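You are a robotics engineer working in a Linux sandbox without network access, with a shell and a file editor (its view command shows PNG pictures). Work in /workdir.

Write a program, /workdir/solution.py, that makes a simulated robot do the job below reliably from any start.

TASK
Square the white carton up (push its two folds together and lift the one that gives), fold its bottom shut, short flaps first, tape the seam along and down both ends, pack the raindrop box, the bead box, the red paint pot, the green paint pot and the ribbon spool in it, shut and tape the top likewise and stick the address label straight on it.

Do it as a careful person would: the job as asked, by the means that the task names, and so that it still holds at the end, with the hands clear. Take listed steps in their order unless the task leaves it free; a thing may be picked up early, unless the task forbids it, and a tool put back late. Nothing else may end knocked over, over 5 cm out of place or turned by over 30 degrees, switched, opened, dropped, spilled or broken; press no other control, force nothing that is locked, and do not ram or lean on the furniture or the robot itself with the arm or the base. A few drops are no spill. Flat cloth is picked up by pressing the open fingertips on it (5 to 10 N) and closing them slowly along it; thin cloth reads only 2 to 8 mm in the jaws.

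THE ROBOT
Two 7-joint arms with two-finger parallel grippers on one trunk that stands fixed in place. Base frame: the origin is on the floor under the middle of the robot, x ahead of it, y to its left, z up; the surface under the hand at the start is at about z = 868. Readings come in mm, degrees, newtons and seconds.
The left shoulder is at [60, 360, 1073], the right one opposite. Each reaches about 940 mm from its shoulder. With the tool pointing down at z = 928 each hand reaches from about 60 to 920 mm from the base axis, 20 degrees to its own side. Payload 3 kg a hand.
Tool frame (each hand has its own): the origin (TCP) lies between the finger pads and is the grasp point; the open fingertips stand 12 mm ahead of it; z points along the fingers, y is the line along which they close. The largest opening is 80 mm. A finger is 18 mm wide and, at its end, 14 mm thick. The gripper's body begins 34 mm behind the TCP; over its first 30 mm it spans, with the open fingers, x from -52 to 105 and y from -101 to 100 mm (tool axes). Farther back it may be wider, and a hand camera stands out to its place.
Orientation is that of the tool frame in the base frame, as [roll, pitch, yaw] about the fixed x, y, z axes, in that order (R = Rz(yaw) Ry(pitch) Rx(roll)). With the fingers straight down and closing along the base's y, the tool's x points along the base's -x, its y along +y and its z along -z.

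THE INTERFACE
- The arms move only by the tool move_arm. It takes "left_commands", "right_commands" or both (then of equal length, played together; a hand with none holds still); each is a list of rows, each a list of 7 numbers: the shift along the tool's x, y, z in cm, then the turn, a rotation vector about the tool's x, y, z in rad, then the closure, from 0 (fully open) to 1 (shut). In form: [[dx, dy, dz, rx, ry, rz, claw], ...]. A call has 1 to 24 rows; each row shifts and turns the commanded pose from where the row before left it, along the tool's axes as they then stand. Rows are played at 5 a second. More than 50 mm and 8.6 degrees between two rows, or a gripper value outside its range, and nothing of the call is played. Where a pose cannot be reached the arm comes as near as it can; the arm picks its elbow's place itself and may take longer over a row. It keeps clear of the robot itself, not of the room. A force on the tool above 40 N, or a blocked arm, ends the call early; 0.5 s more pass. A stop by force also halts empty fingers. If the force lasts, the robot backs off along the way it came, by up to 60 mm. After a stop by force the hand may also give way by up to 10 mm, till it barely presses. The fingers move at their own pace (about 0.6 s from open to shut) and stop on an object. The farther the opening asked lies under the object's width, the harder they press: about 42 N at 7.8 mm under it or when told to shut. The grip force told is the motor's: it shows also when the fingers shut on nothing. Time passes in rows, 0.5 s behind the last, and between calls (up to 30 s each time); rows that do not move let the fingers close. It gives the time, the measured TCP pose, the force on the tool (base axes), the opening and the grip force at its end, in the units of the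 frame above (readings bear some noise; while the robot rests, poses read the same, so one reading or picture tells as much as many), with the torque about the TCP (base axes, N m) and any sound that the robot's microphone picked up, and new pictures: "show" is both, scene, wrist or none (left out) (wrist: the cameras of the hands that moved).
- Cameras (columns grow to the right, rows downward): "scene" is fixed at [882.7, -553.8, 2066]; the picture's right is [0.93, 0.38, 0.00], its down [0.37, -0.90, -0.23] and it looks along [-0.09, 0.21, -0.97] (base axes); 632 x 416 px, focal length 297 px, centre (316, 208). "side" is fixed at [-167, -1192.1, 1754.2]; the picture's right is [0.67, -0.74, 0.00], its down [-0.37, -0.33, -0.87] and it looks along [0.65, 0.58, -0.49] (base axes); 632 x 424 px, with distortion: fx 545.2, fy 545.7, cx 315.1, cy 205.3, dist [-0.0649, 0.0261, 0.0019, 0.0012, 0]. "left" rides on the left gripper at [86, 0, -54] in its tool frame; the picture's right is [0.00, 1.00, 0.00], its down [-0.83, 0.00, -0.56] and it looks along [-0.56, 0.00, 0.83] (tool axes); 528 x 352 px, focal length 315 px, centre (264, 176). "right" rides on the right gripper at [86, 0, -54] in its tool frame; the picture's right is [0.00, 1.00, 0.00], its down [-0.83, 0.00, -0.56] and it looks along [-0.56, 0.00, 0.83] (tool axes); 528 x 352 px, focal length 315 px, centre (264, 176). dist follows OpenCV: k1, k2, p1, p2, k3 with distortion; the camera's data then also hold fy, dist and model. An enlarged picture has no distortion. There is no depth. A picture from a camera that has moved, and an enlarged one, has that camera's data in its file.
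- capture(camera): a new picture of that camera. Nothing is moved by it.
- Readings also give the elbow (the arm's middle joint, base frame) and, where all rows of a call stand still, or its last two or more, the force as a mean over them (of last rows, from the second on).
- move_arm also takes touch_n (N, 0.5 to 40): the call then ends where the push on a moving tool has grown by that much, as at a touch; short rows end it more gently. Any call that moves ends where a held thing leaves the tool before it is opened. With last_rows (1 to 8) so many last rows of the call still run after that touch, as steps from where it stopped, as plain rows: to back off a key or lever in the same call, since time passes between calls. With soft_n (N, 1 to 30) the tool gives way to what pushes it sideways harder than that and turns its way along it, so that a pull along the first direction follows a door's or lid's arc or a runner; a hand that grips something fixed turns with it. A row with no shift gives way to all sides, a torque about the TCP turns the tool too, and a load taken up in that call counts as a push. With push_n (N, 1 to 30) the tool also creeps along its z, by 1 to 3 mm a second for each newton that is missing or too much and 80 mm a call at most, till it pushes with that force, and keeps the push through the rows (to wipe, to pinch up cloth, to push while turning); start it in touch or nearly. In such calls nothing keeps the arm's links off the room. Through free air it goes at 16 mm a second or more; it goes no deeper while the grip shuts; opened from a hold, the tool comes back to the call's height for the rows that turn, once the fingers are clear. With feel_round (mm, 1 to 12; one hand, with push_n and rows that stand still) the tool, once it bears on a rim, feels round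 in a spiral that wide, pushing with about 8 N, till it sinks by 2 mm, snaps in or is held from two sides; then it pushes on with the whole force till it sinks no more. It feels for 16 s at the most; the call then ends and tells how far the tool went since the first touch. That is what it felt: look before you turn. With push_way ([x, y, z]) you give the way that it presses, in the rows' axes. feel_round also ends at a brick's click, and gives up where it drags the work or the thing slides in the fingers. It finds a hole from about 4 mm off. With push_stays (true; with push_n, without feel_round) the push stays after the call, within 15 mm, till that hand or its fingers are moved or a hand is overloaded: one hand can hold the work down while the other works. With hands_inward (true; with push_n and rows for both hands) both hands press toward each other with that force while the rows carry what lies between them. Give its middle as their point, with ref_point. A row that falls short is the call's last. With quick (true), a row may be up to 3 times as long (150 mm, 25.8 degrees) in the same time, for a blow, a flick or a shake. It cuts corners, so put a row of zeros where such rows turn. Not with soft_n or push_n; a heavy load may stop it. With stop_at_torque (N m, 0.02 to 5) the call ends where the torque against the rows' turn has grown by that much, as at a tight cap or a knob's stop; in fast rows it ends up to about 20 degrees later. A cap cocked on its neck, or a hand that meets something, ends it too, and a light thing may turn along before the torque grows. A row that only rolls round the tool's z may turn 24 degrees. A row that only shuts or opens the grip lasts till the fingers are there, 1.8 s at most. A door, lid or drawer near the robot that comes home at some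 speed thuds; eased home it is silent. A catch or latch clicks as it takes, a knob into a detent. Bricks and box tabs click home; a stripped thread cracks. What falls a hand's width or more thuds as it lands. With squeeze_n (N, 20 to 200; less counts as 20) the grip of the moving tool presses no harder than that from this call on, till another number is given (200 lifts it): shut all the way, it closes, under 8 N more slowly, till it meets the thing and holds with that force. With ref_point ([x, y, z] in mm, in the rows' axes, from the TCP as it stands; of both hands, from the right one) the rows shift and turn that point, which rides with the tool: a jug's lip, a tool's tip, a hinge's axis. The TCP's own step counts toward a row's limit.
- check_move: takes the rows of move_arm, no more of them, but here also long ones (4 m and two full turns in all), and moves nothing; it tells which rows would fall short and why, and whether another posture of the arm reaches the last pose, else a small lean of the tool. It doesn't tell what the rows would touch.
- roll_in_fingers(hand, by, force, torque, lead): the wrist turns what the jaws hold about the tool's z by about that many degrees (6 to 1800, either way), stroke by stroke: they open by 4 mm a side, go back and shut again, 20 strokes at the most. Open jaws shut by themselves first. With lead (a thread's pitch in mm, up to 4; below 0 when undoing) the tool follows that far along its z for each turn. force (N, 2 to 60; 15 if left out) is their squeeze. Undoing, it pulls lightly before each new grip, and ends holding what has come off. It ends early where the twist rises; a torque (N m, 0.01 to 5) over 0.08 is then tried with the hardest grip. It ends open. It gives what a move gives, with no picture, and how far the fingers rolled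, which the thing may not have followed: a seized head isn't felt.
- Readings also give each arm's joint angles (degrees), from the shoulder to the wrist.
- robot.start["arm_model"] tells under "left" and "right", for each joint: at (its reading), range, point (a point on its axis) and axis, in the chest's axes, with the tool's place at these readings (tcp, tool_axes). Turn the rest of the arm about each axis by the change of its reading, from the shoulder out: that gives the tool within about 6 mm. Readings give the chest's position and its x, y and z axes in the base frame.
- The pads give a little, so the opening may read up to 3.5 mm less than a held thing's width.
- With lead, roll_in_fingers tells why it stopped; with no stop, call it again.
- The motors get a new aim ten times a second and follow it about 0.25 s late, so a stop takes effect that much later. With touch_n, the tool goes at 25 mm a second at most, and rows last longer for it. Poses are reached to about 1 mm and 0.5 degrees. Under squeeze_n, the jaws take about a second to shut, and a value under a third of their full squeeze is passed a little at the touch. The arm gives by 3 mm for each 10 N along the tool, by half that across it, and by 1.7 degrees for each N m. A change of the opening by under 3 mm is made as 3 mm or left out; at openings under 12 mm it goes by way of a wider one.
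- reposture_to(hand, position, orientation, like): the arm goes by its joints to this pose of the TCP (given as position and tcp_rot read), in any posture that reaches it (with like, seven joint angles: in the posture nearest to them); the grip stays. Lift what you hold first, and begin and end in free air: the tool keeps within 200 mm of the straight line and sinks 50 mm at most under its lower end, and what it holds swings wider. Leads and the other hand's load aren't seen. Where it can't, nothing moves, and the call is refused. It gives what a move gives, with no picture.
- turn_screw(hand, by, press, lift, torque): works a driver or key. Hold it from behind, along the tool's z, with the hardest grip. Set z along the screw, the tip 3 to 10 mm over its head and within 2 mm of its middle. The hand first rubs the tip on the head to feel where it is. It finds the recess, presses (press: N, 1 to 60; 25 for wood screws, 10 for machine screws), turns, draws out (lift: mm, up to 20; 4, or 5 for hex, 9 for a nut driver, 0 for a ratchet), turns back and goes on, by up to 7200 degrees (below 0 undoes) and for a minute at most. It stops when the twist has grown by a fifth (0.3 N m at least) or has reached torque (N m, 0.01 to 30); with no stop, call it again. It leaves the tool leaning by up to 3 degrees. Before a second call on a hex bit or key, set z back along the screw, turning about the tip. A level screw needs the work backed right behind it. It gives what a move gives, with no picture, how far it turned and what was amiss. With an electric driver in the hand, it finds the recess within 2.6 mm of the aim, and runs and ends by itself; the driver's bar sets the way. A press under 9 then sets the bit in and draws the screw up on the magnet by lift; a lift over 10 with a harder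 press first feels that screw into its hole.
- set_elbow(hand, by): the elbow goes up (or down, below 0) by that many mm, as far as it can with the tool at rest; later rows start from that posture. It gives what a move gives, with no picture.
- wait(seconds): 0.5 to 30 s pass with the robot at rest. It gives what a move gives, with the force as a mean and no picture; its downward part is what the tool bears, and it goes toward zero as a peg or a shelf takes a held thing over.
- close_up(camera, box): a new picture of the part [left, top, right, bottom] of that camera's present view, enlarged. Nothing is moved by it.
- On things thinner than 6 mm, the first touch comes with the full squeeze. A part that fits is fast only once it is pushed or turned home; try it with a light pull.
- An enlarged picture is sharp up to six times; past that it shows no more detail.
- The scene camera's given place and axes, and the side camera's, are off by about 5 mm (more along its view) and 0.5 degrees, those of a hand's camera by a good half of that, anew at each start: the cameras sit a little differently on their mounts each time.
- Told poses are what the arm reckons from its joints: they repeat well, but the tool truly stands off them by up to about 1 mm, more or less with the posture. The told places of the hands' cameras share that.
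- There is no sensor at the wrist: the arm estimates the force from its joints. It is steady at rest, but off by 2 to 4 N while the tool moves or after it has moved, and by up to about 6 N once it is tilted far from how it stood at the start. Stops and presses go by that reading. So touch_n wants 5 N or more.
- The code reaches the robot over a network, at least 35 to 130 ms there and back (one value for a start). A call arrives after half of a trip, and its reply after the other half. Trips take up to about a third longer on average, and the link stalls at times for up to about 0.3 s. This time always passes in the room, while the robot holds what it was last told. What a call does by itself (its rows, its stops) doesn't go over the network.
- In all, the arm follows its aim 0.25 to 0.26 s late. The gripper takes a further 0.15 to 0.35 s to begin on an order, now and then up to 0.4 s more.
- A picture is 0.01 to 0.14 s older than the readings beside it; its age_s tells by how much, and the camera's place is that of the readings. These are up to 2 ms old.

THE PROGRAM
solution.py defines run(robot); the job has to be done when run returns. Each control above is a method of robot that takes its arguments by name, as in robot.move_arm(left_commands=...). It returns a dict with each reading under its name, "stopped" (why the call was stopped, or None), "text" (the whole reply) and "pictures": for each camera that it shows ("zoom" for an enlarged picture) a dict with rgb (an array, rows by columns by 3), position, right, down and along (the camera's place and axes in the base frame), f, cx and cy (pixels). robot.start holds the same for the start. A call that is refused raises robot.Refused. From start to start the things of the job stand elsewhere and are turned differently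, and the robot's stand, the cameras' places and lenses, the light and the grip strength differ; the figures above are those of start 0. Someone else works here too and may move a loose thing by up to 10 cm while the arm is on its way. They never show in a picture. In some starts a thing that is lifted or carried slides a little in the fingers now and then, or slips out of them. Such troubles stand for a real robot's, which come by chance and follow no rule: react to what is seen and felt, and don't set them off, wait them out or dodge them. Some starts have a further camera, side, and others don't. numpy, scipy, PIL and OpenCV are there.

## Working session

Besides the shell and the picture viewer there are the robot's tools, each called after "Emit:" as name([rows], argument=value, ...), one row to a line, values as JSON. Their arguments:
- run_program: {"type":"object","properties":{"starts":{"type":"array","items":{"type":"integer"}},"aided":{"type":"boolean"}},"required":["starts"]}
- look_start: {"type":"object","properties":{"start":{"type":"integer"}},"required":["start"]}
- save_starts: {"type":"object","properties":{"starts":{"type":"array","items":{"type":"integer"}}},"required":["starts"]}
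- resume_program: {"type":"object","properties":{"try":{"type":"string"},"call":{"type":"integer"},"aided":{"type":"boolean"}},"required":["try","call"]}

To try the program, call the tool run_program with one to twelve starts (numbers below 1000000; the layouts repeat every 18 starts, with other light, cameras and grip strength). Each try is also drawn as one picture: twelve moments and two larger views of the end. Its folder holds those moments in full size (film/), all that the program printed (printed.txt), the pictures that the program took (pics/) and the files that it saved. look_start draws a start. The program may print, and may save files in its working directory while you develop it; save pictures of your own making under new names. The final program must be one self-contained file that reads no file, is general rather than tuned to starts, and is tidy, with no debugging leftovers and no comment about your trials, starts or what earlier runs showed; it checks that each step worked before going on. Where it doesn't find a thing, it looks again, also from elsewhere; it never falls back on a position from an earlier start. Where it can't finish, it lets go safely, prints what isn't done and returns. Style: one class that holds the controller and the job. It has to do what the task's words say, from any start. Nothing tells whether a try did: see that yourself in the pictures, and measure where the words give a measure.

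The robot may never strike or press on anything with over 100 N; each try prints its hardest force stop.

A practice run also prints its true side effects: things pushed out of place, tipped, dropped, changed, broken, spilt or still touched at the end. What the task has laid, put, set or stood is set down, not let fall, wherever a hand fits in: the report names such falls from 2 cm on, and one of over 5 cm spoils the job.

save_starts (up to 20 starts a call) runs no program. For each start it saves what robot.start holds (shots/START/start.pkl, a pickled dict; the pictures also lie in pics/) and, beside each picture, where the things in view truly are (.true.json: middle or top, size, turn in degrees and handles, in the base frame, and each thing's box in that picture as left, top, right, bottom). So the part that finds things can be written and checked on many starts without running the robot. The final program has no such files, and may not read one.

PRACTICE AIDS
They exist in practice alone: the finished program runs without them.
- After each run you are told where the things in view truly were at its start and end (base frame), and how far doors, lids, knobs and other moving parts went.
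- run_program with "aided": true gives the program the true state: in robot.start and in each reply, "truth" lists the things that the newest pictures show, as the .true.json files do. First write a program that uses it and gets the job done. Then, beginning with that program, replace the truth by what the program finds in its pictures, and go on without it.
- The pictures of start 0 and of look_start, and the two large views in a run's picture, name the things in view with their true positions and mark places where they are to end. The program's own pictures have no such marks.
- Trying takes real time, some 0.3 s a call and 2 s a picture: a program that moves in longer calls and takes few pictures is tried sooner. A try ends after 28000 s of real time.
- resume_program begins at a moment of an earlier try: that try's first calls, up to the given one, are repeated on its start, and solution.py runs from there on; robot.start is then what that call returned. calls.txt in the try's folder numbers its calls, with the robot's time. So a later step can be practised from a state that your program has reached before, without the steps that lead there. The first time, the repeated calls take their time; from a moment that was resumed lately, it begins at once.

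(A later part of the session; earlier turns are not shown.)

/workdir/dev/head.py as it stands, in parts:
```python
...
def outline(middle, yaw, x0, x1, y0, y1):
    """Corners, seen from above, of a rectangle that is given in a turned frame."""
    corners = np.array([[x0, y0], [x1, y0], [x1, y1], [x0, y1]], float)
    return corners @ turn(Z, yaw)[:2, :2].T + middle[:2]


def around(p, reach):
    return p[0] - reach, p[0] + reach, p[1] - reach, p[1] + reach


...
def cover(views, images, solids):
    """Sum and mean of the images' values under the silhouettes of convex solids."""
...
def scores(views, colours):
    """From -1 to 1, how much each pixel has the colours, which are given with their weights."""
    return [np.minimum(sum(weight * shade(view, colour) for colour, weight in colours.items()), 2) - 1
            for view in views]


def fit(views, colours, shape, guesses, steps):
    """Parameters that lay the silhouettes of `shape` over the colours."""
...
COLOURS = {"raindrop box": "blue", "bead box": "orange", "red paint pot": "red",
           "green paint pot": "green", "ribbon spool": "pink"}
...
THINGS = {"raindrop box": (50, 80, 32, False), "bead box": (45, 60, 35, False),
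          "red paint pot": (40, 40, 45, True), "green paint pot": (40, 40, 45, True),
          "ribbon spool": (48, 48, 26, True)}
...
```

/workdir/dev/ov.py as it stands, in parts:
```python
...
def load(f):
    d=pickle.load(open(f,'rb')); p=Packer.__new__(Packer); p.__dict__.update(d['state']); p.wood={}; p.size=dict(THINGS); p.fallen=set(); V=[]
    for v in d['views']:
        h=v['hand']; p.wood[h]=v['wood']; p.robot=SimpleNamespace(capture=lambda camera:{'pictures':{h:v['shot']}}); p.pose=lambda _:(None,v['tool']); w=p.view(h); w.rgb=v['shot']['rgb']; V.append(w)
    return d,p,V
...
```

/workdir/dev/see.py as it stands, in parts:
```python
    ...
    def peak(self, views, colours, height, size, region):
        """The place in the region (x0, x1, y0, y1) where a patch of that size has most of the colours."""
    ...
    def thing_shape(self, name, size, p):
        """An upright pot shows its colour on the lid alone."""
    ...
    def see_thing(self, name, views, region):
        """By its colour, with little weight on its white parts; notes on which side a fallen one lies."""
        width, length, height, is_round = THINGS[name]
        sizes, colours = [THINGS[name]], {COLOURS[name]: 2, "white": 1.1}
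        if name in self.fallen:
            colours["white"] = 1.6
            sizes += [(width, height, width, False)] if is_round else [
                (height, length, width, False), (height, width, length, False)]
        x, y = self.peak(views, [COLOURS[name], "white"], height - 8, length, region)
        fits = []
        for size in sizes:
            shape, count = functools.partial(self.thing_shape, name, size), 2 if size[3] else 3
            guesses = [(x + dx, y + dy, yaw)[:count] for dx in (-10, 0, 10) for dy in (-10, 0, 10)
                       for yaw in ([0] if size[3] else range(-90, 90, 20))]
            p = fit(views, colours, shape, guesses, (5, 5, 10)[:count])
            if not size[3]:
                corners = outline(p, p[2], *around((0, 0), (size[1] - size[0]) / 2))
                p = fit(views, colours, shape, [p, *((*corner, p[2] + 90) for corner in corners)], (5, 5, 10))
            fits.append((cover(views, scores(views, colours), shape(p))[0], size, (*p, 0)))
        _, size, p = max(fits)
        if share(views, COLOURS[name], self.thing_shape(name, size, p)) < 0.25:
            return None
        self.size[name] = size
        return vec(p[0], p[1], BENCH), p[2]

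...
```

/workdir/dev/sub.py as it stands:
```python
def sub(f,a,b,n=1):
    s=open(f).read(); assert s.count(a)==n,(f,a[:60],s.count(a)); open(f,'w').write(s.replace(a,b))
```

```bash
cd /workdir/dev; cat aid.py stages.py stages.keep b.py v11.py; cat T G
```

```text
import pickle, base64, os, traceback
from PIL import Image
np.set_printoptions(precision=1,suppress=True,linewidth=170)
_log=open('log.txt','w')
def log(*a): print(*a,file=_log,flush=True)
EDGES=[510,425,432,435,385,372,375,488,385,470,437,452,520,490,385,485,430,430]
LABELS=[(858,50),(765,21),(763,29),(816,-88),(754,-50),(730,12),(749,120),(808,100),(708,-50),(871,-29),(753,78),(808,100),(870,48),(808,150),(786,-31),(772,88),(805,-76),(758,150)]
class Tap:
    def __init__(s,robot,owner): s.r=robot; s.o=owner; s.start=robot.start; s.Refused=robot.Refused
    def __getattr__(s,name):
        f=getattr(s.r,name)
        def g(**k):
            r=f(**k); s.o.note(name,r,k); return r
        return g
class Dev(Packer):
    def __init__(s,robot):
        s.truth={}; s.time=robot.start.get('time_s',0); s.n=0
        for t in robot.start.get('truth') or []: s.truth[t['name']]=t
        super().__init__(Tap(robot,s))
    def note(s,name,r,k):
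        for t in r.get('truth') or []:
            n=t['name']; o=s.truth.get(n); s.truth[n]=t
            if o and 'centre' in t and ('white carton' not in n or n=='white carton'):
                c=vec(*t['centre']); d=c-o['centre']; near={h:norm(vec(*r.get(h+'_position',s.reply[h+'_position']))-c) for h in HANDS}
                if norm(d)>7 and (n!='white carton' and min(near.values())>90 or min(near.values())>260 and abs(d[2])<50) and (n not in THINGS or n in s.things) and n!='address label' and 'cardboard' not in n: log('NOTE moved',n,d,'to',c,'tilt',t.get('tilt'),'hands',np.array(list(near.values())).astype(int))
        s.time=r.get('time_s',s.time); s.last=r
        if name not in('move_arm','reposture_to','set_elbow'): return
        who=[f.name for f in traceback.extract_stack() if f.name not in('g','note','move','must','shift','run','work','<module>','_run_code','_run_module_code','run_path','_run_module_as_main','<lambda>')][-2:]
        o=f"{r['time_s']:.0f} {'.'.join(who)}"
        for h in HANDS:
            if h+'_commands' in k or k.get('hand')==h:
                q=vec(*r[h+'_joint angles']); m=np.minimum(q-vec(-164,-99,-164,6,-164,-33,-209),vec(164,99,164,174,164,179,119)-q)
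                o+=f" {h[0].upper()}{np.round(r[h+'_position']).astype(int)} F{np.round(r[h+'_ft_force']).astype(int)} w{r[h+'_gripper_width']:.0f}"+(f' q{m.argmin()+1}!{m.min():.0f}' if m.min()<8 else '')
                if name=='reposture_to' or who[-1] in('roll_tape','hold_flaps','grip_flaps','carry_by_flaps') or 'elbow' in name or getattr(s,'verbose',0): o+=f" q{q.astype(int)} e{np.round(r[h+'_elbow']).astype(int)}"
        if r.get('heard'): o+=' heard='+r['heard']
        if r.get('stopped'): o+=' STOP '+str(r['stopped'])[:80]
        for l in r['text'].split('\n'):
            if 'short by' in l: o+=' SHORT '+l[l.find('(row'):][:90]
        log(o+' |'+s.ptxt())
    def ptxt(s):
        o=''
        for n,t in s.truth.items():
            if n=='white carton': o=f" C{np.array(t['centre']).astype(int)} y{t['yaw']:.0f} t{t['tilt']}"+o
            elif 'now' in t and abs(t['now'])>2.5 and n.split()[2:] not in(['back','wall'],['right','wall']): o+=' '+''.join(w[0] for w in n.split()[2:4])+f"{t['now']:.0f}"
        return o
    def snap(s,name,p=None,mm=600,cam='side'):
        if cam not in s.cams: return
        c=s.cams[cam]; H,W=c['shape']
        p=s.at(0,0,0) if p is None else p; d=p-c['position']; z=d@c['along']
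        u=c['cx']+c['f']*(d@c['right'])/z; v=c['cy']+c['f']*(d@c['down'])/z; w=min(mm/2*c['f']/z,H*.74)
        u=np.clip(u,w,W-w); v=np.clip(v,w/1.5,H-w/1.5)
        r=s.robot.close_up(camera=cam,box=[int(u-w),int(v-w/1.5),int(u+w),int(v+w/1.5)])
        Image.fromarray(r['pictures']['zoom']['rgb']).save(f'a{s.time:04.0f}_{name}.png')
    def refresh(s):
        for c in s.cams: s.robot.capture(camera=c)
    def checkpoint(s,name):
        st={k:v for k,v in s.__dict__.items() if k not in('robot','reply','last','fresh','views','lastview')}
        pickle.dump(st,open(f'state_{name}.pkl','wb')); log(f'== {name} t={s.time}')
    def tr(s,kind):
        T=s.truth; M=lambda y:turn(Z,y)
        if kind in THINGS: t=T[kind]; return vec(*t['centre']),t['yaw']+90,(.01 if THINGS[kind][3] else 180)
        if kind=='gun': t=T['red tape gun']; return vec(*t['centre']),t['yaw'],360
        if kind=='label': t=T['address label']; return vec(*t['centre']),t['yaw']+90,360
        if kind=='flat': t=T['white carton left wall']; yaw=T['white carton inside']['yaw']+90; return vec(*T['white carton inside']['top'])+M(yaw)@X*40,yaw,360
        if kind=='carton':
            W={n:s.fresh.get('white carton'+n) for n in('',' back wall',' left wall',' right wall')}; c=s.carton[0]; o=[]
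            for n,t in W.items():
                if t and 'yaw' in t:
                    long=n in('',' back wall'); yaw=t['yaw']+(0 if long else 90); yaw=s.carton[1]+wrap(yaw-s.carton[1],180); q=vec(*t['centre']); d=M(yaw)@(Y if long else X)
                    o.append([*(q-d*np.sign(d@(q-c))*(101.7 if long else 116.7)),yaw])
            o=np.mean(o,0); return o[:3],o[3],180
    def view(s,hand):
        v=super().view(hand); v.rgb=s.last['pictures'][hand]['rgb']; v.shot={k:x for k,x in s.last['pictures'][hand].items()}; v.truth=s.last.get('truth'); v.wood=s.wood[hand]; s.lastview=v; return v
    def rec(s,kind,views,found,args=()):
        try:
            s.fresh={t['name']:t for v in views for t in v.truth}; c,yaw,per=s.tr(kind)
            e=None if found is None else (*(found[0]-c)[:2],wrap(found[1]-yaw,per))
        except Exception as x: c=yaw=None; e=None if found is None else 'no truth '+repr(x)[:40]+str([n[13:] for n in s.fresh if 'carton' in n] if kind=='carton' else '')[:80]
        log('SEE',kind,len(views),np.array(e) if isinstance(e,tuple) else e,None if found is None else (found[0][:2],round(float(found[1]),1)))
        s.dump(kind,views,args,(c,yaw)); return found
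    def see_flat(s,v): return s.rec('flat',v,super().see_flat(v))
    def see_gun(s,v): return s.rec('gun',v,super().see_gun(v))
    def see_label(s,v): return s.rec('label',v,super().see_label(v))
    def see_carton(s,v):
        r=super().see_carton(v); s.rec('carton',v,r and r[0],(s.flaps,))
        if r: log('SKEW',round(r[1],1),r[2],s.ptxt())
        return r
    def see_thing(s,n,v,*a):
        r=s.rec(n,v,super().see_thing(n,v,*a),a)
        if n in s.fallen: log('NOTE fallen',n,s.size[n],'tilt',s.truth.get(n,{}).get('tilt'))
        return r
    def stayed(s,place,shape,colour,*hands):
        V=[s.view(h) for h in hands]; b=vec(*place[0][:2],place[1]); q=fit(V,{colour:2},shape,[b],(8,8,3)); s.dump('stayed',V,(place,colour)); sh=share(V,colour,shape(q))
        r=sh>.6 and (abs(q-b)<(16,12,5)).all(); log('STAYED' if r else 'NOTE not stayed',colour,q-b,round(sh,2)); return r
    def tape_shows(s):
        r=super().tape_shows(); s.dump('tape',s.views,()); s.snap('taped',None,450)
        if not r: log('NOTE tape does not show')
        return r
    def lies_inside(s,n):
        r=super().lies_inside(n); v=s.lastview; s.dump('packed',[v],(n,)); t=s.truth.get(n)
        if t: log('PACKED' if r else 'NOTE not inside',n,turn(Z,-s.carton[1])@(vec(*t['centre'])-s.carton[0]),t['yaw'],t.get('tilt'))
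        return r
    def attempt(s,*steps):
        try:
            for f in steps: f()
        except (Stuck,s.robot.Refused) as e:
            log('NOTE setback',e); s.snap('setback',s.aim['right'][0]*.5+s.aim['left'][0]*.5-100*Z,800); return False
        return True
    def dump(s,kind,views,args,true=(None,None)):
        s.nv=getattr(s,'nv',0)+1
        pickle.dump(dict(kind=kind,views=[dict(hand=v.hand,shot=v.shot,tool=v.tool,wood=v.wood) for v in views],args=args,true=true,state={k:s.__dict__[k] for k in('edge','top','carton','mount','things','gun','label')}),open(f'v{s.nv:03d}_{kind.replace(" ","")}.pkl','wb'))
def run(robot):
    s=KIND(robot); names=[n for n,_ in STAGES]; first=0
    s.cams={k:{**{a:(np.array(b) if isinstance(b,list) else b) for a,b in p.items() if a!='rgb'},'shape':p['rgb'].shape[:2]} for k,p in robot.start.get('pictures',{}).items() if k in('scene','side')}
    if STATE:
        s.__dict__.update(pickle.loads(base64.b64decode(STATE))); first=names.index(FROM if FROM!="end" else s.next); s.reply=robot.wait(seconds=.5); s.refresh()
    for name,f in STAGES[first:]:
        s.checkpoint(name)
        try: f(s)
        except (Stuck,robot.Refused) as e:
            log('STUCK',name,e); print('STUCK',name,e); s.snap('stuck',s.aim['right'][0],800); return
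        s.next=(names+[None])[names.index(name)+1]
        if name==UNTIL: break
    s.checkpoint('end')
def _plan(s): s.survey(); s.choose_places(); log('edge',s.edge,s.left_end,'station',s.station,'square',s.squaring[0],'pack',s.packing[0],'mount',s.mount)
def _pack(s):
    for n in THINGS: s.pack(n)
def _label(s):
    s.put_label_on(); s.dump('labelled',s.views,()); s.snap('label',None,450)
    t=s.truth.get('address label')
    if t: log('label',round(t['yaw']-s.carton[1]+90,1),t['tilt'],t['foot_top_z'],turn(Z,-s.carton[1])@(vec(*t['centre'])-s.at(0,0,0)))
STAGES=[('plan',_plan),('erect',lambda s:s.erect()),('shut',lambda s:s.fold_shut()),('tape',lambda s:s.tape()),('flip',lambda s:s.turn_over()),('aside',lambda s:(s.clear_bench(),s.place_carton(s.packing,OPEN))),('pack',_pack),
 ('shut2',lambda s:s.fold_shut()),('tape2',lambda s:s.tape()),('label',_label)]
def _plan(s): s.survey(); s.choose_places(); log('edge',s.edge,s.left_end,'station',s.station,'square',s.squaring[0],'pack',s.packing[0],'mount',s.mount)
def _pack(s):
    for n in THINGS: s.pack(n)
def _label(s):
    s.put_label_on(); s.dump('labelled',s.views,()); s.snap('label',None,450)
    t=s.truth.get('address label')
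    if t: log('label',round(t['yaw']-s.carton[1]+90,1),t['tilt'],t['foot_top_z'],turn(Z,-s.carton[1])@(vec(*t['centre'])-s.at(0,0,0)))
STAGES=[('plan',_plan),('erect',lambda s:s.erect()),('shut',lambda s:s.fold_shut()),('tape',lambda s:s.tape()),('flip',lambda s:s.turn_over()),('aside',lambda s:(s.clear_bench(),s.place_carton(s.packing,OPEN))),('pack',_pack),
 ('shut2',lambda s:s.fold_shut()),('tape2',lambda s:s.tape()),('label',_label)]
# usage: b.py KIND UNTIL [run FROM]
import sys,glob,base64,pickle,os,py_compile
kind,until=sys.argv[1:3]; state=None; frm=None
if len(sys.argv)>3:
    run=sorted(glob.glob('/workdir/runs/*'))[-1] if sys.argv[3]=='-' else glob.glob(f'/workdir/runs/{sys.argv[3]}'+('' if '_' in sys.argv[3] else '*'))[0]; frm=sys.argv[4]
    raw=open(f'{run}/state_{frm}.pkl','rb').read(); state=base64.b64encode(raw).decode(); t=pickle.loads(raw)['time']
    n=[int(l.split()[0]) for l in open(run+'/calls.txt') if float(l.split()[1])<=t+.01][-1]; print('resume',os.path.basename(run),n)
src=''.join(open(f).read() for f in ('head.py','job.py','job2.py','see.py','aid.py','stages.py') if os.path.exists(f))
open('../solution.py','w').write(src+f'KIND={kind}\nUNTIL={until!r}\nFROM={frm!r}\nSTATE={state!r}\n'); py_compile.compile('../solution.py',doraise=True)
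from ov import *
from collections import defaultdict
R=defaultdict(list)
fs=[f for f in sorted(glob.glob(f'/workdir/runs/{sys.argv[1]}/v*.pkl')) if any(k in f for k in sys.argv[2:])]
for f in fs:
    d,p,V=load(f); n=d['kind']; c,yaw=d['true']
    if c is None or c[2]>900: continue
    o=[]
    for fl in (set(),{n}):
        p.fallen=fl; p.size=dict(THINGS); r=p.see_thing(n,V,*d['args']); o.append(99 if r is None else norm((r[0]-c)[:2]))
    R[n,len(V)>1].append((*o,p.size[n]!=THINGS[n]))
for k,v in sorted(R.items()):
    v=np.array(v); print(k,len(v),'normal',np.percentile(v[:,0],(50,90,100)),'fallen',np.percentile(v[:,1],(50,90,100)),'wrong',int(v[:,2].sum()))
#!/usr/bin/env python3
# brief of the last N runs (or of named ones): only large SEE errors, stops, results
import sys,glob,re,os
runs=sorted(glob.glob('/workdir/runs/*')); a=sys.argv[1:]
runs=runs[-int(a[0]):] if len(a[0])<3 else [r for r in runs if os.path.basename(r)[:3] in a]
for r in runs:
    print('##',os.path.basename(r)); stage=''; seen=set()
    for l in open(r+'/log.txt'):
        l=re.sub(r' +',' ',l.rstrip().replace('np.float64','').replace('array','')).replace('[ ','[').split('|')[0]
        if l.startswith('=='): stage=l.split()[1]; continue
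        if l.startswith('SEE'):
            m=re.search(r'\d \[([-\d. ]+)\]',l)
            if m:
                e=[abs(float(x)) for x in m.group(1).split()]
                if max(e[:2])<(12 if stage=='plan' else 6) and e[2]<(8 if stage=='plan' else 2.5): continue
            elif 'no truth' in l and 'gun' in l: continue
        elif not re.search('STOP|SHORT|STUCK|^whole False|^label|^NOTE',l) or 'search.look' in l and 'stretched' in l: continue
        key=re.sub(r'[-\d. ]+','',l)[:45]
        if key in seen and not l.startswith('SEE carton'): continue
        seen.add(key); print(stage,l[:150])
#!/usr/bin/env python3
# condensed log of a run: G [run] [from-stage] [to-stage]; repeated callers are folded to their last line
import sys,glob,re
a=sys.argv[1:]+[None]*3
run=sorted(glob.glob('/workdir/runs/*'))[-1] if a[0] in(None,'-') else glob.glob(f'/workdir/runs/{a[0]}'+('' if '_' in a[0] else '*'))[0]
on=a[1] is None; L=[]
for l in open(run+'/log.txt'):
    l=re.sub(r' +',' ',l.rstrip()).replace('[ ','[')
    if l.startswith('== '):
        if l.split()[1]==a[1]: on=True
        if l.split()[1]==a[2]: on=False
    if on: L.append(l)
prev=None
for i,l in enumerate(L):
    w=l.split(); nxt=L[i+1].split() if i+1<len(L) else []
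    if len(w)>1 and len(nxt)>1 and w[1]==nxt[1] and re.search('feel|squeeze|lower_pinched|park',w[1]) and not re.search('STOP|SHORT|heard',l): continue
    if '|' in l:
        h,t=l.split('|',1); l=h+('|'+t if t!=prev else ''); prev=t
    print(l[:200])
```

```bash
cd /workdir/dev; cat > v12.py <<'E'
from ov import *
from collections import defaultdict
import functools
R=defaultdict(list)
fs=[f for f in sorted(glob.glob(f'/workdir/runs/{sys.argv[1]}/v*.pkl')) if any(k in f for k in sys.argv[2:])]
def scoresof(p,name,views,region,white):
    width, length, height, is_round = THINGS[name]
    sizes, colours = [THINGS[name]], {COLOURS[name]: 2, "white": white}
    sizes += [(width, height, width, False)] if is_round else [(height, length, width, False), (height, width, length, False)]
    x, y = p.peak(views, [COLOURS[name], "white"], height - 8, length, region)
    fits = []
    for size in sizes:
        shape, count = functools.partial(p.thing_shape, name, size), 2 if size[3] else 3
        guesses = [(x + dx, y + dy, yaw)[:count] for dx in (-10, 0, 10) for dy in (-10, 0, 10) for yaw in ([0] if size[3] else range(-90, 90, 20))]
        q = fit(views, colours, shape, guesses, (5, 5, 10)[:count])
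        if not size[3]:
            corners = outline(q, q[2], *around((0, 0), (size[1] - size[0]) / 2))
            q = fit(views, colours, shape, [q, *((*corner, q[2] + 90) for corner in corners)], (5, 5, 10))
        fits.append(cover(views, scores(views, colours), shape(q))[0])
    return fits
for f in fs:
    d,p,V=load(f); n=d['kind']; c,yaw=d['true']
    if c is None or c[2]>900 or len(V)>1: continue
    p.fallen={n}; p.size=dict(THINGS)
    t=[x for v in d['views'] for x in [v['shot']]]
    s=scoresof(p,n,V,*d['args'],1.6)
    R[n].append((round(max(s[1:])/s[0],2),round(c[2]-868)))
for k,v in R.items(): print(k,sorted(v))
E
time python3 v12.py '07[58]*' ribbon bead rain red green
```

```text
Traceback (most recent call last):
  File "/workdir/dev/v12.py", line 27, in <module>
    R[n].append((round(max(s[1:])/s[0],2),round(c[2]-868)))
                       ~~~~~~~~~~^~~~~
ZeroDivisionError: float division by zero

real	1m24.184s
user	1m19.359s
sys	0m1.961s
```

```bash
cd /workdir/dev; sed -i 's#max(s\[1:\])/s\[0\]#max(s[1:])/max(s[0],1)#' v12.py; (python3 v12.py '078*' ribbon bead > o1.txt & python3 v12.py '07[5-8]*' red green > o2.txt; wait); cat o1.txt o2.txt
```

```text
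ribbon spool [(0.0, 13), (0.88, 13), (0.89, 13), (0.9, 13), (0.9, 13), (0.91, 13), (0.91, 13), (0.91, 13), (0.91, 13), (0.92, 13), (0.94, 13), (0.94, 13), (0.95, 13), (1.0, 13), (1.0, 13), (1.01, 13), (1.01, 13), (1.01, 13), (1.02, 13), (1.03, 13), (1.03, 13), (1.04, 13), (1.05, 13), (1.05, 13), (1.06, 13), (1.06, 13), (1.07, 13), (1.07, 13), (1.08, 13), (1.09, 13), (1.09, 13), (1.09, 13), (1.09, 13), (1.09, 13), (1.1, 13), (1.12, 13), (1.18, 13)]
bead box [(0.8, 17), (0.8, 17), (0.85, 17), (0.92, 17), (0.92, 17), (0.92, 17), (0.92, 17), (0.93, 17), (0.94, 17), (0.94, 17), (0.94, 17), (0.94, 17), (0.94, 17), (0.94, 17), (0.95, 17), (0.95, 17), (0.95, 17), (0.95, 17), (0.96, 17), (0.97, 17), (0.97, 17), (0.98, 17), (0.99, 17), (1.0, 17), (1.0, 17), (1.01, 17), (1.02, 17), (1.09, 17), (1.19, 17), (1.43, 17), (1.99, 17)]
green paint pot [(0.69, 22), (0.81, 22), (0.83, 22), (0.84, 22), (0.84, 22), (0.84, 22), (0.84, 22), (0.85, 22), (0.85, 22), (0.85, 22), (0.85, 22), (0.85, 22), (0.85, 22), (0.85, 22), (0.85, 22), (0.85, 22), (0.85, 22), (0.85, 22), (0.85, 22), (0.85, 22), (0.86, 22), (0.86, 22), (0.86, 22), (0.86, 22), (0.86, 22), (0.86, 22), (0.86, 22), (0.87, 22), (0.87, 22), (0.87, 22), (0.87, 22), (0.88, 22), (0.88, 22), (0.88, 22), (0.88, 22), (0.88, 22), (0.88, 22), (0.88, 22), (0.88, 22), (0.88, 22), (0.88, 22), (0.88, 22), (0.88, 22), (0.88, 22), (0.88, 22), (0.89, 22), (0.89, 22), (0.89, 22), (0.89, 22), (0.89, 22), (0.89, 22), (0.89, 22), (0.89, 22), (0.89, 22), (0.89, 22), (0.89, 22), (0.89, 22), (0.89, 22), (0.89, 22), (0.89, 22), (0.89, 22), (0.89, 22), (0.89, 22), (0.89, 22), (0.89, 22), (0.89, 22), (0.89, 22), (0.89, 22), (0.9, 22), (0.9, 22), (0.9, 22), (0.9, 22), (0.9, 22), (0.9, 22), (0.9, 22), (0.9, 22), (0.9, 22), (0.9, 22), (0.9, 22), (0.9, 22), (0.9,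 22), (0.9, 22), (0.93, 22), (1.36, 22), (1.45, 22)]
red paint pot [(0.68, 22), (0.68, 22), (0.68, 22), (0.68, 22), (0.7, 22), (0.7, 22), (0.7, 22), (0.7, 22), (0.72, 22), (0.72, 22), (0.72, 22), (0.73, 22), (0.73, 22), (0.73, 22), (0.74, 22), (0.74, 22), (0.74, 22), (0.75, 22), (0.75, 22), (0.75, 22), (0.75, 22), (0.76, 22), (0.76, 22), (0.77, 22), (0.77, 22), (0.77, 22), (0.78, 22), (0.78, 22), (0.78, 22), (0.78, 22), (0.78, 22), (0.79, 22), (0.79, 22), (0.79, 22), (0.79, 22), (0.8, 22), (0.8, 22), (0.8, 22), (0.8, 22), (0.8, 22), (0.8, 22), (0.8, 22), (0.8, 22), (0.8, 22), (0.8, 22), (0.8, 22), (0.8, 22), (0.8, 22), (0.8, 22), (0.8, 22), (0.81, 22), (0.81, 22), (0.81, 22), (0.81, 22), (0.81, 22), (0.81, 22), (0.81, 22), (0.81, 22), (0.81, 22), (0.81, 22), (0.81, 22), (0.81, 22), (0.81, 22), (0.81, 22), (0.81, 22), (0.81, 22), (0.81, 22), (0.81, 22), (0.81, 22), (0.82, 22), (0.82, 22), (0.82, 22), (0.82, 22), (0.82, 22), (0.82, 22), (0.82, 22), (0.82, 22), (0.83, 22), (0.83, 22), (0.83, 22), (0.83, 22), (0.83, 22), (0.83, 22), (0.83, 22), (0.84, 22), (0.84, 22), (0.84, 22), (0.85, 22), (0.85, 22), (0.86, 22), (0.86, 22), (0.88, 22), (0.93, 22), (0.94, 22), (0.98, 22), (0.98, 22), (1.0, 22), (1.0, 22), (1.01, 22), (1.09, 20), (1.16, 22), (1.37, 20), (1.39, 20), (1.48, 20), (1.52, 19), (1.55, 20), (1.65, 20), (2.07, 20)]
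```

```bash
cd /workdir/dev; python3 - <<'E'
from sub import sub
sub('see.py','''            fits.append((cover(views, scores(views, colours), shape(p))[0], size, (*p, 0)))''','''            likely = 1.15 if size == THINGS[name] else 1
            fits.append((likely * cover(views, scores(views, colours), shape(p))[0], size, (*p, 0)))''')
sub('see.py','''self.thing_shape(name, size, p)) < 0.25:''','''self.thing_shape(name, size, p)) < (0.15 if name in self.fallen else 0.25):''')
E
python3 b.py Dev label; cp head.py job.py job2.py see.py bak/
```

```text
(no output)
```

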